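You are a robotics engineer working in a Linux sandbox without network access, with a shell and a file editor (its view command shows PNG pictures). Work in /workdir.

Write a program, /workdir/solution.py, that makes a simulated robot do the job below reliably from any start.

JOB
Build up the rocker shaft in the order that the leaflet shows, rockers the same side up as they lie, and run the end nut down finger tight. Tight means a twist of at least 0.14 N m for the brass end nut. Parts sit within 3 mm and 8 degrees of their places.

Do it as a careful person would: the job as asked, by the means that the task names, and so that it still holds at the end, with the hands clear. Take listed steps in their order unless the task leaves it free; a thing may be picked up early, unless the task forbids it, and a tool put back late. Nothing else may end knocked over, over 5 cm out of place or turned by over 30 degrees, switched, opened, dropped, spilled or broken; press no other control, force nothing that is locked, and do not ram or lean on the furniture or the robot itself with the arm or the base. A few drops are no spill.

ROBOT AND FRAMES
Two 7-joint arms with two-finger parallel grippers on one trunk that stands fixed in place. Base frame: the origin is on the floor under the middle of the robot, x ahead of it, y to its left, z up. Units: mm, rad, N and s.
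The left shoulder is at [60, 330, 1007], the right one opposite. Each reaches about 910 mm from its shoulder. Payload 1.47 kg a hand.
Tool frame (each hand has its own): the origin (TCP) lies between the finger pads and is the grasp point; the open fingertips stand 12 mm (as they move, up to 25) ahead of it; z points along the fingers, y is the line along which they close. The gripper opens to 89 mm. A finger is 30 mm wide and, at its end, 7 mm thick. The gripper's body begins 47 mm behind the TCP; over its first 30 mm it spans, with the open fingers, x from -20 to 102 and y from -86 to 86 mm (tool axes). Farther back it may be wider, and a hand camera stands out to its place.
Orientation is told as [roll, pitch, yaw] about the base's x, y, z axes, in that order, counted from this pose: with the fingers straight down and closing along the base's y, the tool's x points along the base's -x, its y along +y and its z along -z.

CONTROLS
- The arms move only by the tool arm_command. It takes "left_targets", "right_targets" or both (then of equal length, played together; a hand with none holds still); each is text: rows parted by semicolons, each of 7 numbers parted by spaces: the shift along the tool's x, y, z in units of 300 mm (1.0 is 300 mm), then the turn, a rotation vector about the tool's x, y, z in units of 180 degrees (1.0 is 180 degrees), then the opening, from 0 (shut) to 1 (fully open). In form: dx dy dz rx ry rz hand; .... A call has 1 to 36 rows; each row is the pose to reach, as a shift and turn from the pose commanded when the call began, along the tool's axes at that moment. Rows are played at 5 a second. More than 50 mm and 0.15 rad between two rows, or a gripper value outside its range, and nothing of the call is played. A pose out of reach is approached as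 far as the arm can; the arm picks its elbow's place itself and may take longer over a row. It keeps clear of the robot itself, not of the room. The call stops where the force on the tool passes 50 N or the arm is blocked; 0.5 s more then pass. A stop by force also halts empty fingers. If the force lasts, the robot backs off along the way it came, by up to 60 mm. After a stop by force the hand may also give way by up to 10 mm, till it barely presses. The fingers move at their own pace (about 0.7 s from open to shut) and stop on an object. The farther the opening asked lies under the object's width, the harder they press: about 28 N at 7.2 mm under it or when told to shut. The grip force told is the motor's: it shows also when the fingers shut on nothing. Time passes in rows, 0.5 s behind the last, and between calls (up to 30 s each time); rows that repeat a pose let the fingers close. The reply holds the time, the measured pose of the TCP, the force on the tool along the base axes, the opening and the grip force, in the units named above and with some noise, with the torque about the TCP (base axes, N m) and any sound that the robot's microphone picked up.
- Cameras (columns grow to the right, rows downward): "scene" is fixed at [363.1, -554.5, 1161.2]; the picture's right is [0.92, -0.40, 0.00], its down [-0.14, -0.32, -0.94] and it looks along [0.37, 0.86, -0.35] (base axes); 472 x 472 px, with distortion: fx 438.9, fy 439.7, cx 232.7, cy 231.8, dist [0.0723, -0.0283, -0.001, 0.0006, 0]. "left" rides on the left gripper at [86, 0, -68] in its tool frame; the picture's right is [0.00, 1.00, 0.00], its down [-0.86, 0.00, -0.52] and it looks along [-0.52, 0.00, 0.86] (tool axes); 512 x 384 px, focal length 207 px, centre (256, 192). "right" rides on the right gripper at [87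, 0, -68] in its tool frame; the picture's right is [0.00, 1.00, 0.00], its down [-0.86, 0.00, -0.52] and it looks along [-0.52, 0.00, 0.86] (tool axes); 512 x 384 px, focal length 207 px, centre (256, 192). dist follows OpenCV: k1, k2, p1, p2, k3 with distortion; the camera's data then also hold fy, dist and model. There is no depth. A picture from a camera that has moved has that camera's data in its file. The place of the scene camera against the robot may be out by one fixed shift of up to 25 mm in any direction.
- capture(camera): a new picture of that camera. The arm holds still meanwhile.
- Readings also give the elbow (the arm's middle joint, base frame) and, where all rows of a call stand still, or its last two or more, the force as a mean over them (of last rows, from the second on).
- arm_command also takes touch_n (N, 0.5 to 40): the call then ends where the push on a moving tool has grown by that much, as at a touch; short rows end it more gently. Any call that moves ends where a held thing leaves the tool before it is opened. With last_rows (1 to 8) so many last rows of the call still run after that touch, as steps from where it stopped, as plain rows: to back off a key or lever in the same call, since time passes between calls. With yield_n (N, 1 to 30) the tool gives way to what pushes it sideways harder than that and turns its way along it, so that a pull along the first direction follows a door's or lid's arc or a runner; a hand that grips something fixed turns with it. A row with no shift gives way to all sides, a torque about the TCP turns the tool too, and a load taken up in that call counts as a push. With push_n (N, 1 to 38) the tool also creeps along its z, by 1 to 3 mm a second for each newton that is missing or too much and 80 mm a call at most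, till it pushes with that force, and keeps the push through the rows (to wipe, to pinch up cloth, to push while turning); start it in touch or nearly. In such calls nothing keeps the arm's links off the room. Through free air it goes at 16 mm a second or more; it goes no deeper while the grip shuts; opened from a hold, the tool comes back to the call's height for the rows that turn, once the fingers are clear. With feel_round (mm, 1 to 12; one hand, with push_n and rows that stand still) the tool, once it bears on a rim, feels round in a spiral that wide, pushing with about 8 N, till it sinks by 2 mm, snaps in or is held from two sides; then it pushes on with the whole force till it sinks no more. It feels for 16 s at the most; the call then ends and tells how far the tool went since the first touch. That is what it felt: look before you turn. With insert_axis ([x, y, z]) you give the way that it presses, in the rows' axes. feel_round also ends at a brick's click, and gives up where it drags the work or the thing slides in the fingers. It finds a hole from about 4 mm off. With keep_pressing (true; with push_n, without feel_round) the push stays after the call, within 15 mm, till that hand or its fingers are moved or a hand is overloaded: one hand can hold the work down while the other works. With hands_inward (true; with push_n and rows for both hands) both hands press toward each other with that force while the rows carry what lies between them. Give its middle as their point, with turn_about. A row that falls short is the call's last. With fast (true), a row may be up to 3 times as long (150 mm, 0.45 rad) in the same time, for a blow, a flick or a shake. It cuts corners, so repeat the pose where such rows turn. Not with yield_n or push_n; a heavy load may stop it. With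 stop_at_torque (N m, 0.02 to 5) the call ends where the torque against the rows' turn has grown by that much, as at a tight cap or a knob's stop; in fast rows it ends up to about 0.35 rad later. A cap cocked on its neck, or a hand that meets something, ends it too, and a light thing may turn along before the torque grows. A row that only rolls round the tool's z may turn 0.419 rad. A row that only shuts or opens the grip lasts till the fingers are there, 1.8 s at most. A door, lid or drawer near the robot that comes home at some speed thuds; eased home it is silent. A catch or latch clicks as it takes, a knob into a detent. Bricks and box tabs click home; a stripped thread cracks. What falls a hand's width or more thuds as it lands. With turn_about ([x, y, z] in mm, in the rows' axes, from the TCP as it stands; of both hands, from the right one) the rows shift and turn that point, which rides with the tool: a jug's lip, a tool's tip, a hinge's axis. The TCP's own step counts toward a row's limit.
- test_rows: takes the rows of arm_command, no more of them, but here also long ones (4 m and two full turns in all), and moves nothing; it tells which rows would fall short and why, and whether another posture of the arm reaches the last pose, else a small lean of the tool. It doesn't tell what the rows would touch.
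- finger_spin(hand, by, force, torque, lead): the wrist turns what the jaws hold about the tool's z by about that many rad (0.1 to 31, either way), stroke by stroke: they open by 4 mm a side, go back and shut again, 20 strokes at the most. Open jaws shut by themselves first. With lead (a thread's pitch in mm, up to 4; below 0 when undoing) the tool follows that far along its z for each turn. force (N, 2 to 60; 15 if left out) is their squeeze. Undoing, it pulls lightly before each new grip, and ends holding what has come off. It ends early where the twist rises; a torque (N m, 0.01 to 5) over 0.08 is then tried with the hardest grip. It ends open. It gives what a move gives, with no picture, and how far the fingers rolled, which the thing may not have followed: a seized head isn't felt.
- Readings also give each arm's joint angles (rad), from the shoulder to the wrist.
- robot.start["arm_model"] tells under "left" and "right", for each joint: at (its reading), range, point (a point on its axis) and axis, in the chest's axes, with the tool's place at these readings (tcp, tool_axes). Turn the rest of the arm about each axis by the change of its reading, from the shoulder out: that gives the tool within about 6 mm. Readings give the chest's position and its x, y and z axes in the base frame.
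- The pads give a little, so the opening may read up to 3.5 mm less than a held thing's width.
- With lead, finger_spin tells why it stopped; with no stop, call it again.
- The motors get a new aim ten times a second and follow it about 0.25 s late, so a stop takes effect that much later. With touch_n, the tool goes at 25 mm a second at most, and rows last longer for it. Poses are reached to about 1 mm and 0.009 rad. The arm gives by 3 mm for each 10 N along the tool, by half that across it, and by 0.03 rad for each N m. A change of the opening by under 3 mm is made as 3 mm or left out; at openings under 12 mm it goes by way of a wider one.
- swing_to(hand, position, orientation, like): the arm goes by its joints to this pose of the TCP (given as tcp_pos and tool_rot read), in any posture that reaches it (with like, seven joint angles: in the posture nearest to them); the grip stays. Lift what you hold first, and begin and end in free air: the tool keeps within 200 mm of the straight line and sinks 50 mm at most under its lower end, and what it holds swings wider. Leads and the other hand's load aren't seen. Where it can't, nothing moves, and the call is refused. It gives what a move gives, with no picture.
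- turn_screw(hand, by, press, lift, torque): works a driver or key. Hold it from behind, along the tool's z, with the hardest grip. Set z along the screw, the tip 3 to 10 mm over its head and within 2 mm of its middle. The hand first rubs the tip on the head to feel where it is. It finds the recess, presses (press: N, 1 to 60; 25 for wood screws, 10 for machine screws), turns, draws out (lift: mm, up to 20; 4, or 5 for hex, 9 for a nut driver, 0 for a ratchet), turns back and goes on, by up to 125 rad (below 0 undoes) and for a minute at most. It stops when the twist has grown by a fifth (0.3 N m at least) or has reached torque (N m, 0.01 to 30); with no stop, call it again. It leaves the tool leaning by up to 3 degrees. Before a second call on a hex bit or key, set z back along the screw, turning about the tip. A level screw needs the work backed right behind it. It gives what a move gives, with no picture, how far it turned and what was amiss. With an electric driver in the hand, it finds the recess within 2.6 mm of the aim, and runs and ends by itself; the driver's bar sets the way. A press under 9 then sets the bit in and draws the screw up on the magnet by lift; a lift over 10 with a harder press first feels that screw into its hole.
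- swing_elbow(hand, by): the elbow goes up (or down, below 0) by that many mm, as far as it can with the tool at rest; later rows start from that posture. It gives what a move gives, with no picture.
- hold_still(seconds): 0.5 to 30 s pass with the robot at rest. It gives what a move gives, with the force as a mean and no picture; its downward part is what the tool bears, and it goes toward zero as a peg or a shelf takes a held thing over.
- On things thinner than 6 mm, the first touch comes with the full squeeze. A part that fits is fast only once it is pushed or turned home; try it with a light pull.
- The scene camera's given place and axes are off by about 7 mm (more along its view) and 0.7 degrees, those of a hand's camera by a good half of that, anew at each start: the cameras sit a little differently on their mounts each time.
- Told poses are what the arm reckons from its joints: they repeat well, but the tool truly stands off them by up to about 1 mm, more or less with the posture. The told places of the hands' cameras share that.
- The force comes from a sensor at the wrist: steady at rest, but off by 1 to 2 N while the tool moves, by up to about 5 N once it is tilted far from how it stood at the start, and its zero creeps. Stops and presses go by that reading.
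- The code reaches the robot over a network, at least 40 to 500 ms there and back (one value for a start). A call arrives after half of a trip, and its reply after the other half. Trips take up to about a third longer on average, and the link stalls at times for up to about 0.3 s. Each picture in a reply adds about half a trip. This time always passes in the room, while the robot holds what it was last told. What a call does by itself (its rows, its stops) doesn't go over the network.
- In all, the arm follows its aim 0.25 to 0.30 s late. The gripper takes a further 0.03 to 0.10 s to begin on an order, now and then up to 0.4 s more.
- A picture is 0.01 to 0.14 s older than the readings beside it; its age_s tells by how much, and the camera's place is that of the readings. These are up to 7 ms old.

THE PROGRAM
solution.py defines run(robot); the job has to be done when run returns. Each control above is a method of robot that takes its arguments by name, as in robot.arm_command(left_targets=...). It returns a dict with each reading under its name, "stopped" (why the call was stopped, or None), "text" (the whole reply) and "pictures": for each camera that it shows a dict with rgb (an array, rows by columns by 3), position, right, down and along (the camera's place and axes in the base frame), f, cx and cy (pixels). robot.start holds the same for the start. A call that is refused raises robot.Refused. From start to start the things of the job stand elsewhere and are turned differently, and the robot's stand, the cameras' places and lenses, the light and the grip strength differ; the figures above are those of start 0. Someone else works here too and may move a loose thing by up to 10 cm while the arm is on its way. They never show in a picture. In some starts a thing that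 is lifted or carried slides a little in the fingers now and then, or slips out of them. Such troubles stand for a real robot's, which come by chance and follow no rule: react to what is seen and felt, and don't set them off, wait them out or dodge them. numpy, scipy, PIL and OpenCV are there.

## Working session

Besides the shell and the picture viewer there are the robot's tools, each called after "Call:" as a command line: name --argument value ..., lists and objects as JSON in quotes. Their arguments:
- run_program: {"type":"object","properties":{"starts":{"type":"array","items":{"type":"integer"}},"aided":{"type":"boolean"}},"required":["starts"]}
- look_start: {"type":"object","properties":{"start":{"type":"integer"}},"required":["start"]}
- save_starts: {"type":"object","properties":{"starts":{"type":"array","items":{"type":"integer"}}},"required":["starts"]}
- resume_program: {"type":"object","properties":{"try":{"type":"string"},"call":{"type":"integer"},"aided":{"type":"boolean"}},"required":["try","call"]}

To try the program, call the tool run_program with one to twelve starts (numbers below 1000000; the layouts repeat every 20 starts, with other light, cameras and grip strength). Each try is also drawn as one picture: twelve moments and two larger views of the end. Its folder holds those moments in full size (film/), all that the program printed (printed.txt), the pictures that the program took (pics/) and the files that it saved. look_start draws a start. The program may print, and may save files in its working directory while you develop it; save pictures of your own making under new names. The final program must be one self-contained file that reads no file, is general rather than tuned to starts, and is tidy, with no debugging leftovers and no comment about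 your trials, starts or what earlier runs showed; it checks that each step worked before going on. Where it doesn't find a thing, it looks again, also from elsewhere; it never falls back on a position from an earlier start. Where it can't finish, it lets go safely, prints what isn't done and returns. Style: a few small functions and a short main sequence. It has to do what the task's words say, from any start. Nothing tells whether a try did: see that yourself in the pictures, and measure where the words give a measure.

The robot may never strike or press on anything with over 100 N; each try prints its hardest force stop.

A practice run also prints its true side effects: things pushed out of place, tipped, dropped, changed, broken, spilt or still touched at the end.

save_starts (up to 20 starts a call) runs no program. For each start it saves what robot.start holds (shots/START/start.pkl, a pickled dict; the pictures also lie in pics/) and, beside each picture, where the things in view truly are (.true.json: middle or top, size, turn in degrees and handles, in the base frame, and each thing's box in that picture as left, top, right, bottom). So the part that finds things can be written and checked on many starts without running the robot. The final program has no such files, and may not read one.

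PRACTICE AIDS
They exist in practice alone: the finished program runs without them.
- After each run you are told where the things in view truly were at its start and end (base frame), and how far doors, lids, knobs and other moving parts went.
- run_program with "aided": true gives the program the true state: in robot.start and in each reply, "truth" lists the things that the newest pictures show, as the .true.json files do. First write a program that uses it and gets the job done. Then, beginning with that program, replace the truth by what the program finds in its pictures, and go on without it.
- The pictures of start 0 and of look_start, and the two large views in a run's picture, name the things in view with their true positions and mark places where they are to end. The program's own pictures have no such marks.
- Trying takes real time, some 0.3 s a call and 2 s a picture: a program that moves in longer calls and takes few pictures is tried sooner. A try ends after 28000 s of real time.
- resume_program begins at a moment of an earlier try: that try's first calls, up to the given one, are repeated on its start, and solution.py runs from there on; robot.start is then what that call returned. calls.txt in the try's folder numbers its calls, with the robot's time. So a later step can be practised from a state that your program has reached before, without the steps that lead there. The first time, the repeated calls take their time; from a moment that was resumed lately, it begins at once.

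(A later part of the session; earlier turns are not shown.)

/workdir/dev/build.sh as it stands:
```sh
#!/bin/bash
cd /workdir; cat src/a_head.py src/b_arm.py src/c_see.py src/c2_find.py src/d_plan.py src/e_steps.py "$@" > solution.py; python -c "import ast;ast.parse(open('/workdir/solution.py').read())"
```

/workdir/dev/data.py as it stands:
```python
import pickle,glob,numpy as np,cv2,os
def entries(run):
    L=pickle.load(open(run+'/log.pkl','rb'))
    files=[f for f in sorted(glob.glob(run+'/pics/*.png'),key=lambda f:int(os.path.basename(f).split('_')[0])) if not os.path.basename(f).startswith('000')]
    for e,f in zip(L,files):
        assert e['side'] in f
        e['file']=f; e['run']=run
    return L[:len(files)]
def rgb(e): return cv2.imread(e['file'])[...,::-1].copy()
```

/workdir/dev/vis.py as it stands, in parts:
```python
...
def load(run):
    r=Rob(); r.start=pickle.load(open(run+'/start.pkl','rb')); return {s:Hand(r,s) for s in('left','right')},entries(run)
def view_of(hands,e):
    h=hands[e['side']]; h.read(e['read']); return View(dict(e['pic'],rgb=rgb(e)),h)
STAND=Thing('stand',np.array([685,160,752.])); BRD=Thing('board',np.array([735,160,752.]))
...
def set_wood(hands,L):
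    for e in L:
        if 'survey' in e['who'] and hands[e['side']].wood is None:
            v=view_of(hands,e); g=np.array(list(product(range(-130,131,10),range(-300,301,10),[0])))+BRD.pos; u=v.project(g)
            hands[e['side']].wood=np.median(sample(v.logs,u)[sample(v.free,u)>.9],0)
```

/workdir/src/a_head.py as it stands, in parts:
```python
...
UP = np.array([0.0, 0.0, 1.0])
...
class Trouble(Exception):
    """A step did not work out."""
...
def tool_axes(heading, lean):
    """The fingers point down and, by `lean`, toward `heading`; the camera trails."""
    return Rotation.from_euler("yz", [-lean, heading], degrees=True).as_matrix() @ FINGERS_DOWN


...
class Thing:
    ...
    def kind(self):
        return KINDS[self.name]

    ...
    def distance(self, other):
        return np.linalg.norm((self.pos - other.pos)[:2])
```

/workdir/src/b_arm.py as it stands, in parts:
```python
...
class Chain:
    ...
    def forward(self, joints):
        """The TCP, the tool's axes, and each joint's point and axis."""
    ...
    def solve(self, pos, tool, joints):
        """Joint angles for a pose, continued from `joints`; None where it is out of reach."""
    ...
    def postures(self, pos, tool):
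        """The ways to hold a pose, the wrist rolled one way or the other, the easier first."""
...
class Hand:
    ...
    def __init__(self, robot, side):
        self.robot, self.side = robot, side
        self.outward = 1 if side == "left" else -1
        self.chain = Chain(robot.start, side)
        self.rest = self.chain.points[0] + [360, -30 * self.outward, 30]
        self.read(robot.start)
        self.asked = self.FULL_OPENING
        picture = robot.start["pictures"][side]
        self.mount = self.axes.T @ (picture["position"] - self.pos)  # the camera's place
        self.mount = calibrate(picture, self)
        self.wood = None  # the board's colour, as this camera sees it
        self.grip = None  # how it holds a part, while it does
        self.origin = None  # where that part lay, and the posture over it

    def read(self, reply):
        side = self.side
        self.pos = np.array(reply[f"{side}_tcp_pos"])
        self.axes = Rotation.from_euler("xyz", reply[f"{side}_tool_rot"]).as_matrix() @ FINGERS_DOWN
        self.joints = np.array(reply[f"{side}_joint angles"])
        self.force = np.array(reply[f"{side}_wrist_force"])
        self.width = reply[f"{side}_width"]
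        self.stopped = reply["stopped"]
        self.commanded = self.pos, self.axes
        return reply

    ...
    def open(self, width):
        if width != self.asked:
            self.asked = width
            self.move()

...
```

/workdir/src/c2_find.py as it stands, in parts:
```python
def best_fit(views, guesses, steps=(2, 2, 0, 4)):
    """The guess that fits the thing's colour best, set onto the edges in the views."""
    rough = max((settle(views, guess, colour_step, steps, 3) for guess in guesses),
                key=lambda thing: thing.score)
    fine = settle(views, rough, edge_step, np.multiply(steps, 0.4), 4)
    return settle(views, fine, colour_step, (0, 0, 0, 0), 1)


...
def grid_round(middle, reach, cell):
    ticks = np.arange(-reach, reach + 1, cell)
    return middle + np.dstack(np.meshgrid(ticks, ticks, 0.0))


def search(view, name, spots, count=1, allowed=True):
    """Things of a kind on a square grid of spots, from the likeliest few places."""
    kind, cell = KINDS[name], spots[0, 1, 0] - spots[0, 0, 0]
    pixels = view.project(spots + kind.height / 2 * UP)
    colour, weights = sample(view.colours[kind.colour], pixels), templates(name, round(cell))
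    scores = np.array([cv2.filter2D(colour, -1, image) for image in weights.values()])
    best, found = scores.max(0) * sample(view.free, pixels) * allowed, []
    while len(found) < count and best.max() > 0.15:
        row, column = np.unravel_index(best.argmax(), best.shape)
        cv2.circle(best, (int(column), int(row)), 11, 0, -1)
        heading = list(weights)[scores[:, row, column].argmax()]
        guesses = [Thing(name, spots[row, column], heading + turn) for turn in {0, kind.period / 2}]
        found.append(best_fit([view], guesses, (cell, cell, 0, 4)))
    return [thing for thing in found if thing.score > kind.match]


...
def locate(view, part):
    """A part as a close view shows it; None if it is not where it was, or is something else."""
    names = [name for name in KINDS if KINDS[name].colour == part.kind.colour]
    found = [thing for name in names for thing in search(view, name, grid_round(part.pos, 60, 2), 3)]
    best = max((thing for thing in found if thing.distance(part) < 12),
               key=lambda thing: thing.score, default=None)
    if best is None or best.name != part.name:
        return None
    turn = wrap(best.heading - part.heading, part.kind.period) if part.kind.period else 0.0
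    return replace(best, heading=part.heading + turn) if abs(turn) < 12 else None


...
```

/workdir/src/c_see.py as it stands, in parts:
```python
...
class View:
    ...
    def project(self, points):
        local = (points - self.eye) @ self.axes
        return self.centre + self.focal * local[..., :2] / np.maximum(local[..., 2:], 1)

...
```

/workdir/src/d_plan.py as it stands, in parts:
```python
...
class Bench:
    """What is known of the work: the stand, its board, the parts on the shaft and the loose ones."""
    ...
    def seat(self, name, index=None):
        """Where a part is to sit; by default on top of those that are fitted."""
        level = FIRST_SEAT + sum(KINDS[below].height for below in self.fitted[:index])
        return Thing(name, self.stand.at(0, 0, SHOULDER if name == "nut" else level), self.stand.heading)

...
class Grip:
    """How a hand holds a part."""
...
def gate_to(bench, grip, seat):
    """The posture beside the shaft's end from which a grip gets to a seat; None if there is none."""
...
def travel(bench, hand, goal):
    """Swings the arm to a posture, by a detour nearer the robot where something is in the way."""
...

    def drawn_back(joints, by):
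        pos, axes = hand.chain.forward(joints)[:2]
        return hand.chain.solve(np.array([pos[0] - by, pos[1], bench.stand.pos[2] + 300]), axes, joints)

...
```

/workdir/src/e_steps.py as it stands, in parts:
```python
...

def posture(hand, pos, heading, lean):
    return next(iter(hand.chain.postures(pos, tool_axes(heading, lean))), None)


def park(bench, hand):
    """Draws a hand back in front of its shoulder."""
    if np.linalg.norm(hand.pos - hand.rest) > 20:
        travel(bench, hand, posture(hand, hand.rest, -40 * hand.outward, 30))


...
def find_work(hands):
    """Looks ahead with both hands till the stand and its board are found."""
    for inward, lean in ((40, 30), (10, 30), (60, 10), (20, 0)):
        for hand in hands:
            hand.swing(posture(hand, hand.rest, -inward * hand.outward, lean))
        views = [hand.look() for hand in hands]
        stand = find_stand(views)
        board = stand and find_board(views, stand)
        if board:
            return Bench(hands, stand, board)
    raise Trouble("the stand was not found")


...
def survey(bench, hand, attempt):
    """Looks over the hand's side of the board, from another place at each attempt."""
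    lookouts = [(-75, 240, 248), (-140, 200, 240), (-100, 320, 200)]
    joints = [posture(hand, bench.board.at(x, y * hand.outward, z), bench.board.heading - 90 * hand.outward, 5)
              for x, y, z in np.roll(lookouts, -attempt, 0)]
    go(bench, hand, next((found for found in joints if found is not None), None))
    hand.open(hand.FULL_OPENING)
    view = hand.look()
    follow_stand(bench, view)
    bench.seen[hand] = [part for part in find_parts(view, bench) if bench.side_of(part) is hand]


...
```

```bash
cd /workdir; cat > dev/u11.py <<'EOF'
exec(open('dev/vis.py').read())
hands,L=load('runs/012_start17'); h=hands['left']; c=h.chain
print(c.low,c.high)
b=Bench(list(hands.values()),STAND,BRD); b.fitted=['black rocker']
g=Grip(h,0,(0,0),30,40); goal=gate_to(b,g,b.seat('pedestal'))
q=np.array([0.4,0.5,-0.3,2.0,0.8,-0.1,2.6]); print(goal)
for j in np.linspace(q,goal,9):
    p,a=c.forward(j)[:2]; print(j,p,a[:,2],a[:,0])
for by in(40,200):
    p,a=c.forward(q)[:2]; print(by,c.solve(np.array([p[0]-by,p[1],1052]),a,q))
    p,a=c.forward(goal)[:2]; print(by,c.solve(np.array([p[0]-by,p[1],1052]),a,goal))
EOF
python dev/u11.py; grep -B2 -A3 REFUSED runs/009_start8/printed.txt runs/008_start0/printed.txt | cut -c1-190 | head -40
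```

```text
[-3.05 -2.02 -3.05 -0.05 -3.05 -1.66 -3.05] [3.05 2.06 3.05 3.16 3.05 3.11 3.05]
[ 0.36 -0.21  0.01  2.27 -0.53  0.47 -2.38]
[ 0.4  0.5 -0.3  2.   0.8 -0.1  2.6] [720.71 331.16 885.86] [ 0.68  0.09 -0.73] [-0.72 -0.06 -0.69]
[ 0.39  0.41 -0.26  2.03  0.63 -0.03  1.98] [715.13 288.63 910.34] [ 0.67 -0.01 -0.74] [-0.55  0.65 -0.51]
[ 0.39  0.32 -0.22  2.07  0.47  0.04  1.36] [702.57 250.31 934.62] [ 0.66 -0.08 -0.75] [-0.    0.99 -0.11]
[ 0.38  0.23 -0.19  2.1   0.3   0.11  0.73] [684.37 217.63 957.94] [ 0.63 -0.13 -0.76] [0.57 0.74 0.34]
[ 0.38  0.15 -0.15  2.14  0.14  0.18  0.11] [662.17 191.63 979.76] [ 0.61 -0.15 -0.78] [0.79 0.05 0.61]
[ 0.37  0.06 -0.11  2.17 -0.03  0.26 -0.51] [637.79 172.92 999.97] [ 0.59 -0.15 -0.79] [ 0.52 -0.68  0.52]
[ 0.37 -0.03 -0.07  2.2  -0.2   0.33 -1.13] [ 613.01  161.69 1018.88] [ 0.59 -0.12 -0.8 ] [-0.06 -0.99  0.1 ]
[ 0.36 -0.12 -0.03  2.24 -0.36  0.4  -1.75] [ 589.38  157.62 1037.29] [ 0.61 -0.07 -0.79] [-0.59 -0.71 -0.39]
[ 0.36 -0.21  0.01  2.27 -0.53  0.47 -2.38] [ 568.    160.   1056.38] [ 0.64  0.   -0.77] [-0.77 -0.   -0.64]
40 [ 1.38  0.28 -1.41  2.07  0.45  0.29  2.93]
40 [ 0.38 -0.33  0.02  2.39 -0.55  0.49 -2.33]
200 [ 1.98  1.04 -2.16  2.5   1.29  0.82  2.38]
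200 [ 0.66 -0.88  0.05  2.73 -0.56  0.81 -2.15]
runs/009_start8/printed.txt-   #53 t81 fetch>pick_up>close_on>open l arm_c p[649.5, 378.4, 782.4] w28.8 F[0.4, 0.6, -0.7] q[-0.3, 0.5, 0.2, 2.0, 1.7, 0.2, 1.0]  
runs/009_start8/printed.txt-   #54 t83 fetch>pick_up l arm_c p[648.4, 377.2, 872.6] w28.8 F[0.0, 0.1, -1.7] q[-0.2, 0.3, 0.2, 2.1, 1.3, 0.2, 1.5]  
runs/009_start8/printed.txt:   #55 bring_over_shaft>travel>swing REFUSED it found no way there; nothing moved
runs/009_start8/printed.txt-   #56 t85 bring_over_shaft>travel>swing l swing p[608.3, 377.3, 1051.9] w28.8 F[-0.1, 0.4, -1.5] q[-0.2, -0.1, 0.1, 2.2, 0.7, 0.6, 2.2]  
runs/009_start8/printed.txt:   #57 bring_over_shaft>travel>swing REFUSED it found no way there; nothing moved
runs/009_start8/printed.txt:   #58 bring_over_shaft>travel>swing REFUSED it found no way there; nothing moved
runs/009_start8/printed.txt-   #59 t86 bring_over_shaft>travel>swing l swing p[608.4, 377.3, 1052.0] w28.8 F[-0.1, 0.3, -1.4] q[-0.2, -0.1, 0.1, 2.2, 0.7, 0.6, 2.2]  
runs/009_start8/printed.txt:   #60 bring_over_shaft>travel>swing REFUSED it found no way there; nothing moved
runs/009_start8/printed.txt-   #61 t88 bring_over_shaft>travel>swing l swing p[447.9, 377.3, 1051.6] w28.8 F[-0.2, 0.0, -1.9] q[-0.2, -0.7, -0.0, 2.6, 0.6, 0.7, 2.2]  
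runs/009_start8/printed.txt:   #62 bring_over_shaft>travel>swing REFUSED it found no way there; nothing moved
runs/009_start8/printed.txt-   #63 t94 bring_over_shaft>travel>swing l swing p[368.0, 160.0, 1051.7] w28.8 F[-0.5, 0.6, -1.1] q[0.7, -0.9, 0.1, 2.7, -0.6, 0.8, -2.2]  
runs/009_start8/printed.txt-   #64 t96 bring_over_shaft>travel>swing l swing p[568.3, 160.3, 1056.3] w28.8 F[-0.5, 0.4, -1.4] q[0.4, -0.2, -0.0, 2.3, -0.5, 0.5, -2.4]  
runs/009_start8/printed.txt-   #65 t97 bring_over_shaft l arm_c p[677.7, 159.7, 1056.4] w28.8 F[-0.3, -0.1, -1.1] q[0.3, 0.1, -0.0, 1.9, -0.4, 0.5, -2.5]  
--
runs/009_start8/printed.txt-   #212 t374 fetch>pick_up l arm_c p[780.9, 310.1, 871.4] w28.8 F[-0.3, 0.3, -0.5] q[0.2, 0.6, -0.1, 1.7, 0.6, 0.1, 2.6]  
runs/009_start8/printed.txt-   #213 t376 bring_over_shaft>travel>swing l swing p[740.7, 309.8, 1052.2] w28.8 F[-0.4, -0.1, 0.2] q[0.2, 0.3, -0.2, 1.8, 0.2, 0.4, 2.9]  
runs/009_start8/printed.txt:   #214 bring_over_shaft>travel>swing REFUSED it found no way there; nothing moved
runs/009_start8/printed.txt:   #215 bring_over_shaft>travel>swing REFUSED it found no way there; nothing moved
runs/009_start8/printed.txt-   #216 t377 bring_over_shaft>travel>swing l swing p[741.1, 310.5, 1052.1] w28.8 F[-0.3, 0.1, -0.7] q[0.2, 0.3, -0.2, 1.8, 0.2, 0.4, 2.9]  
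runs/009_start8/printed.txt:   #217 bring_over_shaft>travel>swing REFUSED it found no way there; nothing moved
runs/009_start8/printed.txt-   #218 t379 bring_over_shaft>travel>swing l swing p[580.8, 309.8, 1052.6] w28.8 F[-0.2, 0.2, -0.6] q[-0.1, -0.3, 0.2, 2.4, 0.2, 0.3, 2.9]  
runs/009_start8/printed.txt:   #219 bring_over_shaft>travel>swing REFUSED it found no way there; nothing moved
runs/009_start8/printed.txt-   #220 t386 bring_over_shaft>travel>swing l swing p[367.9, 159.5, 1051.5] w28.8 F[-0.5, 0.3, -0.2] q[0.7, -0.9, 0.1, 2.7, -0.6, 0.8, -2.1]  
runs/009_start8/printed.txt-   #221 t388 bring_over_shaft>travel>swing l swing p[568.4, 159.8, 1056.1] w28.8 F[-0.5, 0.0, -0.3] q[0.4, -0.2, -0.0, 2.3, -0.5, 0.5, -2.4]  
runs/009_start8/printed.txt-   #222 t390 bring_over_shaft l arm_c p[677.9, 160.0, 1055.7] w28.8 F[-0.5, 0.3, -0.4] q[0.3, 0.1, -0.0, 1.9, -0.4, 0.5, -2.5]  
--
runs/008_start0/printed.txt-   #189 t381 _run_module_as_main>_run_code>fetch>pick_up l arm_c p[780.4, 311.8, 869.9] w29.2 F[1.0, -0.4, -1.2] q[0.2, 0.6, -0.1, 1.7, 0.6, 0.1, 2.6]  
runs/008_start0/printed.txt-   #190 t383 _run_module_as_main>_run_code>bring_over_shaft>travel>swing l swing p[579.6, 311.2, 1051.6] w29.2 F[0.6, -0.4, -0.3] q[-0.2, -0.3, 0.2, 2.4, 0.2, 0.3
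runs/008_start0/printed.txt:   #191 _run_module_as_main>_run_code>bring_over_shaft>travel>swing REFUSED it found no way there; nothing moved
runs/008_start0/printed.txt-   #192 t390 _run_module_as_main>_run_code>bring_over_shaft>travel>swing l swing p[368.0, 160.3, 1052.5] w29.2 F[0.9, -0.7, -0.7] q[0.7, -0.9, 0.0, 2.7, -0.6, 0.8
runs/008_start0/printed.txt-   #193 t392 _run_module_as_main>_run_code>bring_over_shaft>travel>swing l swing p[568.7, 160.8, 1056.7] w29.2 F[0.6, 0.6, -0.8] q[0.4, -0.2, -0.0, 2.3, -0.5, 0.5
runs/008_start0/printed.txt-   #194 t394 _run_module_as_main>_run_code>bring_over_shaft l arm_c p[676.5, 159.3, 1055.2] w29.2 F[0.6, -0.9, -0.5] q[0.3, 0.1, -0.0, 1.9, -0.4, 0.5, -2.5]  
```

```bash
cd /workdir; python - <<'EOF'
s=open('/workdir/src/d_plan.py').read()
a=s.index("    def drawn_back(joints, by):")
s=s[:a]+'''    def detours(joints):
        pos, axes = hand.chain.forward(joints)[:2]
        found = [hand.chain.solve(np.array([pos[0] - by, pos[1], bench.stand.pos[2] + 300]), axes, joints)
                 for by in (40, 200)] + [np.r_[hand.rest[:4], joints[4:]]]
        return [[]] + [[way] for way in found if way is not None and abs(way[2]) < 1.0]

    def length(route):
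        return np.linalg.norm(np.diff([hand.joints] + route, axis=0), axis=1).sum() + len(route)

    if goal is None:
        raise Trouble(f"the {hand.side} arm cannot reach far enough")
    routes = sorted((out + back + [goal] for out in detours(hand.joints) for back in detours(goal)), key=length)
    for margin in (20, 4):
        relief = bench.relief(margin=margin)
        for route in routes:
            if all(map(clear, [hand.joints] + route, route)) and all(map(hand.swing, route)):
                return
    raise Trouble(f"the {hand.side} arm found no free way")


'''
open('/workdir/src/d_plan.py','w').write(s)
s=open('/workdir/src/b_arm.py').read()
s=s.replace("""        self.rest = self.chain.points[0] + [360, -30 * self.outward, 30]
""","""        self.home = self.chain.points[0] + [360, -30 * self.outward, 30]
        self.rest = self.posture(self.home, -40 * self.outward, 30)
""")
s=s.replace('''    def read(self, reply):''','''    def posture(self, pos, heading, lean):
        return next(iter(self.chain.postures(pos, tool_axes(heading, lean))), None)

    def read(self, reply):''')
open('/workdir/src/b_arm.py','w').write(s)
s=open('/workdir/src/e_steps.py').read()
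s=s.replace('''def posture(hand, pos, heading, lean):
    return next(iter(hand.chain.postures(pos, tool_axes(heading, lean))), None)


''','')
s=s.replace('''    if np.linalg.norm(hand.pos - hand.rest) > 20:
        travel(bench, hand, posture(hand, hand.rest, -40 * hand.outward, 30))''','''    if np.linalg.norm(hand.pos - hand.home) > 20:
        travel(bench, hand, hand.rest)''')
s=s.replace("posture(hand, hand.rest, -inward","hand.posture(hand.home, -inward").replace("posture(hand, bench.board.at","hand.posture(bench.board.at")
open('/workdir/src/e_steps.py','w').write(s)
s=open('/workdir/src/c2_find.py').read()
s=s.replace('''    found = [thing for name in names for thing in search(view, name, grid_round(part.pos, 60, 2), 3)]
    best = max((thing for thing in found if thing.distance(part) < 12),
               key=lambda thing: thing.score, default=None)
    if best is None or best.name != part.name:
        return None
''','''    spots = grid_round(part.pos, 10, 10).reshape(-1, 3)
    best = best_fit([view], [replace(part, name=name, pos=spot) for name in names for spot in spots])
    if best.name != part.name or best.score < part.kind.match or best.distance(part) > 10:
        return None
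''')
open('/workdir/src/c2_find.py','w').write(s)
EOF
python dev/u4.py runs/012_start14 runs/012_start15 runs/012_start16 runs/012_start17 | cut -c1-200
cat > dev/u12.py <<'EOF'
exec(open('dev/vis.py').read())
for run in sys.argv[1:]:
    hands,L=load(run); set_wood(hands,L); out=[]
    for e in L:
        if 'pick_up' in e['who']:
            v=view_of(hands,e); p=Thing(*e['things']['part']); f=locate(v,p)
            out.append(f and '%s %.2f'%(f.name[:3],f.score))
    print(run,out)
EOF
python dev/u12.py runs/012* runs/008* runs/009_start8
```

```text
MISSED runs/012_start14 57 pedestal [789.46 310.17 752.  ]
MISSED runs/012_start14 87 pedestal [789.46 310.17 752.  ]
MISSED runs/012_start14 117 pedestal [789.46 310.17 752.  ]
MISSED runs/012_start17 57 pedestal [709.48 304.66 752.  ]
MISSED runs/012_start17 57 pedestal [789.46 310.17 752.  ]
MISSED runs/012_start17 101 pedestal [789.46 310.17 752.  ]
MISSED runs/012_start17 101 pedestal [629.5 305.  752. ]
MISSED runs/012_start17 131 pedestal [789.46 310.17 752.  ]
t 0.9833798408508301
black rocker 92 score [0.4  0.43 0.47] d [2.07 4.82] h [0.4 1.2 2.6]
pedestal 124 score [0.58 0.66 0.71] d [1.73 4.14] h [1.   2.94 6.2 ]
blue rocker 108 score [0.53 0.63 0.73] d [1.56 3.31] h [0.6 1.4 4.8]
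spring 72 score [0.6  0.65 0.8 ] d [1.66 4.47] h [0. 0. 0.]
collar 36 score [0.83 0.85 0.89] d [1.91 3.96] h [0. 0. 0.]
nut 36 score [0.72 0.73 0.77] d [2.79 6.29] h [0.8 2.6 4.2]
BAD ('black rocker', ('pedestal',)) 14 [(np.float64(0.22), 'tart15', 51, [631.0, 307.0, 752.0]), (np.float64(0.22), 'tart14', 127, [618.0, 316.0, 752.0])]
BAD ('black rocker', ()) 14 [(np.float64(0.23), 'tart15', 120, [490.0, -142.0, 740.0]), (np.float64(0.22), 'tart16', 119, [500.0, -141.0, 740.0])]
BAD ('nut', ('spring',)) 90 [(np.float64(0.7), 'tart17', 124, [621.0, -18.0, 752.0]), (np.float64(0.7), 'tart15', 110, [621.0, -17.0, 752.0])]
BAD ('spring', ('nut',)) 19 [(np.float64(0.5), 'tart16', 109, [644.0, 33.0, 752.0]), (np.float64(0.49), 'tart16', 79, [643.0, 33.0, 752.0])]
BAD ('pedestal', ('pedestal',)) 2 [(np.float64(0.45), 'tart14', 87, [767.0, 313.0, 752.0]), (np.float64(0.44), 'tart14', 117, [767.0, 312.0, 752.0])]
runs/012_start14 ['bla 0.35', 'ped 0.74', 'ped 0.73', 'ped 0.73', 'ped 0.74', 'ped 0.72', 'ped 0.73', 'ped 0.73', 'ped 0.74', 'ped 0.74', 'ped 0.74']
runs/012_start15 ['bla 0.32', 'ped 0.69', 'ped 0.70', 'ped 0.69', 'ped 0.69', 'ped 0.69', 'ped 0.70', 'ped 0.70', 'ped 0.70', 'ped 0.69', 'ped 0.71']
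runs/012_start16 ['bla 0.30', 'ped 0.69', 'ped 0.70', 'ped 0.70', 'ped 0.69', 'ped 0.70', 'ped 0.71', 'ped 0.70', 'ped 0.70', 'ped 0.71', 'ped 0.70']
runs/012_start17 ['bla 0.35', 'ped 0.70', 'ped 0.72', 'ped 0.73', 'ped 0.68', 'ped 0.70', 'ped 0.72', 'ped 0.71', 'ped 0.71', 'ped 0.72', 'ped 0.70']
runs/008_start0 ['bla 0.36', 'ped 0.66', 'blu 0.57', 'spr 0.60', 'bla 0.36', 'ped 0.69', 'blu 0.55', 'spr 0.69', 'bla 0.35', 'ped 0.69', 'blu 0.58', 'col 0.83', 'nut 0.69']
runs/008_start3 ['bla 0.36', 'ped 0.71', 'blu 0.61', 'spr 0.68', 'bla 0.37', 'ped 0.72', 'blu 0.58', 'spr 0.75', 'bla 0.32', 'ped 0.71', 'blu 0.62', 'col 0.86', 'nut 0.71']
runs/009_start8 ['bla 0.33', 'ped 0.68', 'ped 0.68', 'blu 0.63', 'spr 0.59', 'bla 0.32', 'ped 0.69', 'blu 0.61', 'spr 0.66', 'bla 0.30', 'ped 0.68', 'blu 0.65', 'col 0.84', 'nut 0.66']
```

```bash
cd /workdir; python - <<'EOF'
s=open('/workdir/src/c2_find.py').read()
s=s.replace("pixels = view.project(spots + kind.height / 2 * UP)","pixels = view.project(spots + (kind.shown or kind.solids)[0][..., 2].mean() * UP)")
open('/workdir/src/c2_find.py','w').write(s)
EOF
python dev/u4.py runs/012_start14 runs/012_start15 runs/012_start16 runs/012_start17 runs/009_start8 | cut -c1-200; dev/build.sh dev/rec.py
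```

```text
MISSED runs/012_start14 57 pedestal [789.46 310.17 752.  ]
MISSED runs/012_start14 87 pedestal [789.46 310.17 752.  ]
MISSED runs/012_start14 117 pedestal [789.46 310.17 752.  ]
MISSED runs/012_start17 57 pedestal [789.46 310.17 752.  ]
MISSED runs/012_start17 101 pedestal [789.46 310.17 752.  ]
t 0.7172513008117676
black rocker 112 score [0.4  0.43 0.49] d [2.11 4.82] h [0.4 1.2 2.6]
pedestal 151 score [0.63 0.67 0.72] d [2.  4.9] h [0.8 2.  3.4]
blue rocker 126 score [0.53 0.63 0.74] d [1.62 3.31] h [0.6 1.4 4.8]
spring 84 score [0.6  0.66 0.8 ] d [1.8  4.34] h [0. 0. 0.]
collar 45 score [0.83 0.86 0.89] d [2.06 3.96] h [0. 0. 0.]
nut 46 score [0.72 0.74 0.78] d [2.09 6.29] h [0.8 2.5 4.2]
BAD ('black rocker', ('pedestal',)) 17 [(np.float64(0.22), 'tart15', 51, [631.0, 307.0, 752.0]), (np.float64(0.22), 'tart14', 127, [618.0, 316.0, 752.0])]
BAD ('black rocker', ()) 14 [(np.float64(0.23), 'tart15', 120, [490.0, -142.0, 740.0]), (np.float64(0.22), 'tart16', 119, [500.0, -141.0, 740.0])]
BAD ('nut', ('spring',)) 103 [(np.float64(0.7), 'tart17', 124, [621.0, -18.0, 752.0]), (np.float64(0.7), 'tart15', 110, [621.0, -17.0, 752.0])]
BAD ('spring', ('nut',)) 27 [(np.float64(0.51), 'start8', 6, [644.0, 38.0, 752.0]), (np.float64(0.5), 'tart16', 109, [644.0, 33.0, 752.0])]
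BAD ('black rocker', ('black rocker',)) 2 [(np.float64(0.21), 'start8', 47, [691.0, 425.0, 752.0]), (np.float64(0.21), 'start8', 15, [693.0, 425.0, 752.0])]
```

Call:
run_program --starts '[14,15,16,17,3,12]' --aided true

```text
start 14: the program ran to its end; ended at 724 s after 336 calls; force stops 0; side effects: none; picture: runs/013_start14/film.png
truly, at the start (base frame, mm): black exhaust rocker middle [692.0, 405.0, 760.0], turned -82.0 degrees; alloy pedestal middle [700.0, 304.0, 762.0], turned -86.0 degrees; blue inlet rocker middle [767.0, -110.0, 760.0], turned -85.0 degrees; yellow spacer spring middle [620.0, -20.0, 767.0], turned -90.0 degrees; black exhaust rocker middle [621.0, 410.0, 760.0], turned -96.0 degrees; alloy pedestal middle [780.0, 311.0, 762.0], turned -95.0 degrees; blue inlet rocker middle [691.0, -105.0, 760.0], turned -98.0 degrees; yellow spacer spring middle [690.0, -20.0, 767.0], turned -90.0 degrees; black exhaust rocker middle [766.0, 410.0, 760.0], turned -94.0 degrees; alloy pedestal middle [620.0, 305.0, 762.0], turned -90.0 degrees; blue inlet rocker middle [622.0, -110.0, 760.0], turned -86.0 degrees; bronze thrust collar middle [765.0, -10.0, 757.0], turned -90.0 degrees; brass end nut middle [645.0, 45.0, 758.0], turned -90.0 degrees
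truly, at the end (base frame, mm): black exhaust rocker middle [686.0, 155.0, 868.0], turned -96.0 degrees; alloy pedestal middle [676.0, 159.0, 804.0], turned -89.0 degrees; blue inlet rocker middle [686.0, 155.0, 986.0], turned -90.0 degrees; yellow spacer spring middle [685.0, 160.0, 845.0], turned -90.0 degrees; black exhaust rocker middle [687.0, 155.0, 786.0], turned -91.0 degrees; alloy pedestal middle [676.0, 160.0, 968.0], turned -91.0 degrees; blue inlet rocker middle [686.0, 155.0, 904.0], turned -91.0 degrees; yellow spacer spring middle [685.0, 160.0, 927.0], turned -90.0 degrees; black exhaust rocker middle [686.0, 155.0, 950.0], turned -92.0 degrees; alloy pedestal middle [676.0, 160.0, 886.0], turned -91.0 degrees; blue inlet rocker middle [687.0, 155.0, 822.0], turned -90.0 degrees; bronze thrust collar middle [685.0, 160.0, 999.0], turned -92.0 degrees; brass end nut middle [685.0, 160.0, 1012.0], turned 83.0 degrees; rocker shaft stand middle [685.0, 160.0, 884.0], turned -90.0 degrees

start 15: the program ran to its end; ended at 697 s after 324 calls; force stops 0; side effects: none; picture: runs/013_start15/film.png
truly, at the start (base frame, mm): black exhaust rocker middle [692.0, 405.0, 760.0], turned -82.0 degrees; alloy pedestal middle [700.0, 304.0, 762.0], turned -86.0 degrees; blue inlet rocker middle [767.0, -110.0, 760.0], turned -85.0 degrees; yellow spacer spring middle [620.0, -20.0, 767.0], turned -90.0 degrees; black exhaust rocker middle [621.0, 410.0, 760.0], turned -96.0 degrees; alloy pedestal middle [780.0, 311.0, 762.0], turned -95.0 degrees; blue inlet rocker middle [691.0, -105.0, 760.0], turned -98.0 degrees; yellow spacer spring middle [690.0, -20.0, 767.0], turned -90.0 degrees; black exhaust rocker middle [766.0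, 410.0, 760.0], turned -94.0 degrees; alloy pedestal middle [620.0, 305.0, 762.0], turned -90.0 degrees; blue inlet rocker middle [622.0, -110.0, 760.0], turned -86.0 degrees; bronze thrust collar middle [765.0, -10.0, 757.0], turned -90.0 degrees; brass end nut middle [645.0, 45.0, 758.0], turned -90.0 degrees; rocker shaft stand middle [685.0, 160.0, 884.0], turned -90.0 degrees
truly, at the end (base frame, mm): black exhaust rocker middle [687.0, 155.0, 868.0], turned -90.0 degrees; alloy pedestal middle [676.0, 160.0, 886.0], turned -90.0 degrees; blue inlet rocker middle [687.0, 155.0, 986.0], turned -92.0 degrees; yellow spacer spring middle [685.0, 159.0, 845.0], turned -90.0 degrees; black exhaust rocker middle [687.0, 156.0, 786.0], turned -91.0 degrees; alloy pedestal middle [676.0, 159.0, 968.0], turned -89.0 degrees; blue inlet rocker middle [687.0, 155.0, 904.0], turned -91.0 degrees; yellow spacer spring middle [686.0, 160.0, 927.0], turned -90.0 degrees; black exhaust rocker middle [687.0, 155.0, 950.0], turned -89.0 degrees; alloy pedestal middle [676.0, 160.0, 804.0], turned -90.0 degrees; blue inlet rocker middle [687.0, 156.0, 822.0], turned -92.0 degrees; bronze thrust collar middle [686.0, 160.0, 999.0], turned -91.0 degrees; brass end nut middle [685.0, 160.0, 1012.0], turned -86.0 degrees; rocker shaft stand middle [685.0, 160.0, 884.0], turned -90.0 degrees

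start 16: the program ran to its end; ended at 663 s after 313 calls; force stops 0; side effects: none; picture: runs/013_start16/film.png
truly, at the start (base frame, mm): black exhaust rocker middle [692.0, 405.0, 760.0], turned -82.0 degrees; alloy pedestal middle [700.0, 304.0, 762.0], turned -86.0 degrees; blue inlet rocker middle [767.0, -110.0, 760.0], turned -85.0 degrees; yellow spacer spring middle [620.0, -20.0, 767.0], turned -90.0 degrees; black exhaust rocker middle [621.0, 410.0, 760.0], turned -96.0 degrees; alloy pedestal middle [780.0, 311.0, 762.0], turned -95.0 degrees; blue inlet rocker middle [691.0, -105.0, 760.0], turned -98.0 degrees; yellow spacer spring middle [690.0, -20.0, 767.0], turned -90.0 degrees; black exhaust rocker middle [766.0, 410.0, 760.0], turned -94.0 degrees; alloy pedestal middle [620.0, 305.0, 762.0], turned -90.0 degrees; blue inlet rocker middle [622.0, -110.0, 760.0], turned -86.0 degrees; bronze thrust collar middle [765.0, -10.0, 757.0], turned -90.0 degrees; brass end nut middle [645.0, 45.0, 758.0], turned -90.0 degrees; rocker shaft stand middle [685.0, 160.0, 884.0], turned -90.0 degrees
truly, at the end (base frame, mm): black exhaust rocker middle [686.0, 155.0, 868.0], turned -96.0 degrees; alloy pedestal middle [675.0, 159.0, 886.0], turned -89.0 degrees; blue inlet rocker middle [767.0, -110.0, 760.0], turned -85.0 degrees; yellow spacer spring middle [685.0, 159.0, 845.0], turned -90.0 degrees; black exhaust rocker middle [686.0, 155.0, 786.0], turned -92.0 degrees; alloy pedestal middle [674.0, 159.0, 1006.0], turned -90.0 degrees; blue inlet rocker middle [687.0, 155.0, 904.0], turned -91.0 degrees; yellow spacer spring middle [685.0, 159.0, 927.0], turned -90.0 degrees; black exhaust rocker middle [686.0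, 155.0, 950.0], turned -92.0 degrees; alloy pedestal middle [675.0, 159.0, 804.0], turned -90.0 degrees; blue inlet rocker middle [687.0, 155.0, 822.0], turned -92.0 degrees; bronze thrust collar middle [765.0, -10.0, 757.0], turned -90.0 degrees; brass end nut middle [645.0, 45.0, 758.0], turned -90.0 degrees; rocker shaft stand middle [685.0, 160.0, 884.0], turned -90.0 degrees; rocker job board middle [735.0, 160.0, 752.0], turned -90.0 degrees; rocker shaft leaflet middle [1034.0, 35.0, 873.0], turned -86.0 degrees

start 17: the program ran to its end; ended at 849 s after 376 calls; force stops 0; side effects: none; picture: runs/013_start17/film.png
truly, at the start (base frame, mm): black exhaust rocker middle [692.0, 405.0, 760.0], turned -82.0 degrees; alloy pedestal middle [700.0, 304.0, 762.0], turned -86.0 degrees; blue inlet rocker middle [767.0, -110.0, 760.0], turned -85.0 degrees; yellow spacer spring middle [620.0, -20.0, 767.0], turned -90.0 degrees; black exhaust rocker middle [621.0, 410.0, 760.0], turned -96.0 degrees; alloy pedestal middle [780.0, 311.0, 762.0], turned -95.0 degrees; blue inlet rocker middle [691.0, -105.0, 760.0], turned -98.0 degrees; yellow spacer spring middle [690.0, -20.0, 767.0], turned -90.0 degrees; black exhaust rocker middle [766.0, 410.0, 760.0], turned -94.0 degrees; alloy pedestal middle [620.0, 305.0, 762.0], turned -90.0 degrees; blue inlet rocker middle [622.0, -110.0, 760.0], turned -86.0 degrees; bronze thrust collar middle [765.0, -10.0, 757.0], turned -90.0 degrees; brass end nut middle [645.0, 45.0, 758.0], turned -90.0 degrees; rocker shaft stand middle [685.0, 160.0, 884.0], turned -90.0 degrees; rocker job board middle [735.0, 160.0, 752.0], turned -90.0 degrees
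truly, at the end (base frame, mm): black exhaust rocker middle [686.0, 155.0, 868.0], turned -90.0 degrees; alloy pedestal middle [676.0, 159.0, 886.0], turned -89.0 degrees; blue inlet rocker middle [686.0, 155.0, 986.0], turned -92.0 degrees; yellow spacer spring middle [685.0, 159.0, 845.0], turned -88.0 degrees; black exhaust rocker middle [687.0, 155.0, 786.0], turned -91.0 degrees; alloy pedestal middle [676.0, 160.0, 968.0], turned -94.0 degrees; blue inlet rocker middle [686.0, 155.0, 904.0], turned -93.0 degrees; yellow spacer spring middle [685.0, 159.0, 927.0], turned -90.0 degrees; black exhaust rocker middle [686.0, 155.0, 950.0], turned -91.0 degrees; alloy pedestal middle [676.0, 159.0, 804.0], turned -89.0 degrees; blue inlet rocker middle [687.0, 155.0, 822.0], turned -91.0 degrees; bronze thrust collar middle [685.0, 160.0, 999.0], turned -92.0 degrees; brass end nut middle [685.0, 160.0, 1012.0], turned -27.0 degrees; rocker shaft stand middle [685.0, 160.0, 884.0], turned -90.0 degrees; rocker job board middle [735.0, 160.0, 752.0], turned -90.0 degrees

start 3: the program ran to its end; ended at 526 s after 286 calls; force stops 0; side effects: none; picture: runs/013_start3/film.png
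truly, at the start (base frame, mm): black exhaust rocker middle [692.0, 405.0, 760.0], turned -82.0 degrees; alloy pedestal middle [700.0, 304.0, 762.0], turned -86.0 degrees; blue inlet rocker middle [767.0, -110.0, 760.0], turned -85.0 degrees; yellow spacer spring middle [620.0, -20.0, 767.0], turned -90.0 degrees; black exhaust rocker middle [621.0, 410.0, 760.0], turned -96.0 degrees; alloy pedestal middle [780.0, 311.0, 762.0], turned -95.0 degrees; blue inlet rocker middle [691.0, -105.0, 760.0], turned -98.0 degrees; yellow spacer spring middle [690.0, -20.0, 767.0], turned -90.0 degrees; black exhaust rocker middle [766.0, 410.0, 760.0], turned -94.0 degrees; alloy pedestal middle [620.0, 305.0, 762.0], turned -90.0 degrees; blue inlet rocker middle [622.0, -110.0, 760.0], turned -86.0 degrees; bronze thrust collar middle [765.0, -10.0, 757.0], turned -90.0 degrees; brass end nut middle [645.0, 45.0, 758.0], turned -90.0 degrees; rocker shaft stand middle [685.0, 160.0, 884.0], turned -90.0 degrees; rocker job board middle [735.0, 160.0, 752.0], turned -90.0 degrees
truly, at the end (base frame, mm): black exhaust rocker middle [686.0, 156.0, 868.0], turned -90.0 degrees; alloy pedestal middle [675.0, 160.0, 886.0], turned -89.0 degrees; blue inlet rocker middle [767.0, -110.0, 760.0], turned -85.0 degrees; yellow spacer spring middle [685.0, 160.0, 845.0], turned -90.0 degrees; black exhaust rocker middle [686.0, 155.0, 786.0], turned -90.0 degrees; alloy pedestal middle [780.0, 311.0, 762.0], turned -95.0 degrees; blue inlet rocker middle [686.0, 155.0, 904.0], turned -92.0 degrees; yellow spacer spring middle [685.0, 160.0, 927.0], turned -90.0 degrees; alloy pedestal middle [675.0, 159.0, 804.0], turned -89.0 degrees; blue inlet rocker middle [686.0, 155.0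, 822.0], turned -91.0 degrees; bronze thrust collar middle [765.0, -10.0, 757.0], turned -90.0 degrees; brass end nut middle [645.0, 45.0, 758.0], turned -90.0 degrees; rocker shaft stand middle [685.0, 160.0, 884.0], turned -90.0 degrees; rocker job board middle [735.0, 160.0, 752.0], turned -90.0 degrees; rocker shaft leaflet middle [1036.0, 61.0, 873.0], turned -84.0 degrees

start 12: the program ran to its end; ended at 294 s after 136 calls; force stops 0; side effects: none; picture: runs/013_start12/film.png
truly, at the start (base frame, mm): black exhaust rocker middle [692.0, 406.0, 760.0], turned -82.0 degrees; alloy pedestal middle [700.0, 304.0, 762.0], turned -86.0 degrees; blue inlet rocker middle [767.0, -109.0, 760.0], turned -85.0 degrees; yellow spacer spring middle [620.0, -20.0, 767.0], turned -90.0 degrees; black exhaust rocker middle [621.0, 410.0, 760.0], turned -96.0 degrees; alloy pedestal middle [780.0, 311.0, 762.0], turned -95.0 degrees; blue inlet rocker middle [691.0, -105.0, 760.0], turned -98.0 degrees; yellow spacer spring middle [690.0, -20.0, 767.0], turned -90.0 degrees; black exhaust rocker middle [766.0, 410.0, 760.0], turned -94.0 degrees; alloy pedestal middle [620.0, 305.0, 762.0], turned -90.0 degrees; blue inlet rocker middle [622.0, -109.0, 760.0], turned -86.0 degrees; bronze thrust collar middle [765.0, -10.0, 757.0], turned -90.0 degrees; brass end nut middle [645.0, 45.0, 758.0], turned -90.0 degrees; rocker shaft stand middle [685.0, 160.0, 884.0], turned -90.0 degrees; rocker job board middle [735.0, 160.0, 752.0], turned -90.0 degrees
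truly, at the end (base frame, mm): black exhaust rocker middle [692.0, 406.0, 760.0], turned -82.0 degrees; alloy pedestal middle [700.0, 304.0, 762.0], turned -86.0 degrees; blue inlet rocker middle [767.0, -109.0, 760.0], turned -85.0 degrees; yellow spacer spring middle [620.0, -20.0, 767.0], turned -90.0 degrees; black exhaust rocker middle [686.0, 156.0, 786.0], turned -93.0 degrees; alloy pedestal middle [780.0, 311.0, 762.0], turned -95.0 degrees; blue inlet rocker middle [691.0, -105.0, 760.0], turned -98.0 degrees; yellow spacer spring middle [690.0, -20.0, 767.0], turned -90.0 degrees; black exhaust rocker middle [766.0, 410.0, 760.0], turned -94.0 degrees; alloy pedestal middle [675.0, 160.0, 804.0], turned -89.0 degrees; blue inlet rocker middle [622.0, -109.0, 760.0], turned -86.0 degrees; bronze thrust collar middle [765.0, -10.0, 757.0], turned -90.0 degrees; brass end nut middle [645.0, 45.0, 758.0], turned -90.0 degrees; rocker shaft stand middle [685.0, 160.0, 884.0], turned -90.0 degrees; rocker job board middle [735.0, 160.0, 752.0], turned -90.0 degrees
```

```bash
cd /workdir; cat > dev/summ.py <<'EOF'
import sys,re
for run in sys.argv[1:]:
    L=open(run+'/printed.txt').read().split('\n'); out=[]; n=0
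    for l in L:
        m=re.match(r'   #(\d+)',l)
        if m:
            n=int(m[1])
            if 'feel_down' in l: out.append('F')
            if 'REFUSED' in l: out.append('R')
            if 'left the tool' in l: out.append('\n    #%d LOST %s'%(n,l.split()[2][-40:]+' '+re.search(r'p\[.*?\]',l)[0]))
            continue
        l=re.sub(r'np.float64|array','',l); l=re.sub(r'(\d\.\d)\d+',r'\1',l); l=re.sub(r' +',' ',l).strip()
        if not l or l.startswith('FOUND') or l.startswith('File') or l.startswith('~') or l.startswith('^'): continue
        if l.startswith('SEATED'):
            h=float(l.split(']')[1].split()[0]); out.append('%s:%.0f'%(l.split()[1][:3],(h+180)%360-180))
        elif l.startswith('SPIN'): out.append('spin'+(re.search(r'rolled[^|]*',l) or [''])[0][6:70])
        else: out.append('\n    #%d %s |'%(n,l[:130]))
    print(run,' '.join(out))
EOF
python dev/summ.py runs/013_*
```

```text
runs/013_start12 
    #15 STAND [(([685.5 , 158.6, 751.0]), (-0.1), (0.5)), (([685.1 , 160.9, 749.6]), (0.1), (0.5))] | F bla:-5 F ped:1 
    #70 the blue rocker is not where it was; trying again | 
    #73 no blue rocker was found within reach; trying again | 
    #80 no blue rocker was found within reach; trying again | 
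    #90 the blue rocker is not where it was; trying again | 
    #97 no blue rocker was found within reach; trying again | 
    #103 no blue rocker was found within reach; trying again | 
    #113 the blue rocker is not where it was; trying again | 
    #120 no blue rocker was found within reach; trying again | 
    #126 no blue rocker was found within reach; trying again | 
    #136 the blue rocker is not where it was; trying again | 
    #136 Traceback (most recent call last): | 
    #136 try: real_run(REC.bind(robot)) | 
    #136 persist(fit_nut if name == "nut" else fit_part, bench, name) | 
    #136 raise Trouble(f"the {name} could not be fitted") | 
    #136 <run_path>.Trouble: the blue rocker could not be fitted | 
    #136 end t 293.4 |
runs/013_start14 
    #15 STAND [(([686.3, 159.4, 751.0]), (-0.4), (0.5)), (([685.4, 161.9, 751.1]), (-0.3), (0.6))] | F bla:-4 
    #53 the pedestal did not come between the fingers; trying again | F ped:0 blu:0 spr:0 F bla:-7 F ped:1 blu:1 spr:0 bla:-2 R R R R R R R R R R R R F ped:0 blu:2 col:0 
    #314 AIM [-0.8 -0.0 0. ] 0.6 | 
    #327 TOUCH [ 0.1 0.2 10.5] | spin: 20.0'] 
    #328 LEVEL [ 0.4 -0.1 3.9] | spin: 16.5'] 
    #329 LEVEL [-0.0 -0.5 0.3] | spin: 4.0'] 
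    #330 LEVEL [-0.3 -0.5 -0.0] | nut:53 
    #336 end t 724.0 |
runs/013_start15 
    #15 STAND [(([686.0, 157.8, 751.5]), (-0.1), (0.5)), (([685.7, 160.4, 751.2]), (-4.5e-14), (0.5))] | F bla:-1 F ped:-1 blu:-0 spr:0 F bla:-1 F ped:-1 blu:0 F spr:0 F bla:0 R R R R R R R R R R R R F ped:1 F blu:-1 col:0 
    #302 AIM [-1.1 0.9 0. ] 0.5 | 
    #315 TOUCH [ 0.0 -0.6 8.5] | spin: 20.0'] 
    #316 LEVEL [ 0.2 -0.9 4.2] | spin: 16.5'] 
    #317 LEVEL [-0.7 -0.5 0.9] | spin: 0.6'] 
    #318 LEVEL [-0.2 -0.8 1.0] | nut:10 
    #324 end t 697.2 |
runs/013_start16 
    #15 STAND [(([685.4, 156.6, 751.3]), (0.0), (0.4)), (([685.0, 159.5, 751.0]), (-0.0), (0.6))] | F bla:-3 F ped:-1 blu:-0 spr:0 bla:-6 F ped:-0 blu:0 spr:0 bla:-2 R R R R R R R R R R R R F 
    #258 the pedestal is not on the shaft; trying again | 
    #265 no pedestal was found within reach; trying again | 
    #271 no pedestal was found within reach; trying again | 
    #277 no pedestal was found within reach; trying again | 
    #283 no pedestal was found within reach; trying again | 
    #289 no pedestal was found within reach; trying again | 
    #295 no pedestal was found within reach; trying again | 
    #301 no pedestal was found within reach; trying again | 
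    #307 no pedestal was found within reach; trying again | 
    #313 no pedestal was found within reach; trying again | 
    #313 Traceback (most recent call last): | 
    #313 try: real_run(REC.bind(robot)) | 
    #313 persist(fit_nut if name == "nut" else fit_part, bench, name) | 
    #313 raise Trouble(f"the {name} could not be fitted") | 
    #313 <run_path>.Trouble: the pedestal could not be fitted | 
    #313 end t 662.2 |
runs/013_start17 
    #15 STAND [(([684.3, 156.8, 749.9]), (0.0), (0.6)), (([685.9, 159.7, 751.4]), (0.4), (0.5))] | F bla:-1 F ped:1 blu:1 spr:0 F bla:-0 ped:-2 F blu:-1 spr:0 bla:-1 R R R R R R R R R R R R ped:1 F blu:0 F col:0 
    #302 AIM [-0.1 2.7 0. ] 0.6 | 
    #315 TOUCH [ 0.0 -0.5 8.6] | spin: 20.0'] 
    #316 LEVEL [ 0.4 -1.0 1.9] | spin: 16.5'] 
    #317 LEVEL [ 0.6 -0.7 -3.6] | nut:5 
    #322 the nut is not tight; trying again | 
    #328 no nut was found within reach; trying again | 
    #334 no nut was found within reach; trying again | 
    #340 no nut was found within reach; trying again | 
    #346 no nut was found within reach; trying again | 
    #352 no nut was found within reach; trying again | 
    #358 no nut was found within reach; trying again | 
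    #364 no nut was found within reach; trying again | 
    #370 no nut was found within reach; trying again | 
    #376 no nut was found within reach; trying again | 
    #376 Traceback (most recent call last): | 
    #376 try: real_run(REC.bind(robot)) | 
    #376 persist(fit_nut if name == "nut" else fit_part, bench, name) | 
    #376 raise Trouble(f"the {name} could not be fitted") | 
    #376 <run_path>.Trouble: the nut could not be fitted | 
    #376 end t 848.9 |
runs/013_start3 
    #15 STAND [(([684.4, 158.6, 752.0]), (0.3), (0.4)), (([684.4, 160.4, 751.1]), (0.3), (0.6))] | bla:-2 F ped:-1 blu:0 spr:0 F bla:-1 ped:0 F blu:-1 spr:0 
    #198 LOST persist>bring_over_shaft>travel>swing p[653.6, 276.0, 1049.5] 
    #200 the black rocker slipped from the fingers; trying again | 
    #205 no black rocker was found within reach; trying again | 
    #232 the black rocker is not on the shaft; trying again | 
    #241 the black rocker is not where it was; trying again | 
    #248 no black rocker was found within reach; trying again | 
    #257 the black rocker is not where it was; trying again | 
    #267 the black rocker is not where it was; trying again | 
    #274 no black rocker was found within reach; trying again | 
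    #280 no black rocker was found within reach; trying again | 
    #286 no black rocker was found within reach; trying again | 
    #286 Traceback (most recent call last): | 
    #286 try: real_run(REC.bind(robot)) | 
    #286 persist(fit_nut if name == "nut" else fit_part, bench, name) | 
    #286 raise Trouble(f"the {name} could not be fitted") | 
    #286 <run_path>.Trouble: the black rocker could not be fitted | 
    #286 end t 526.2 |
```

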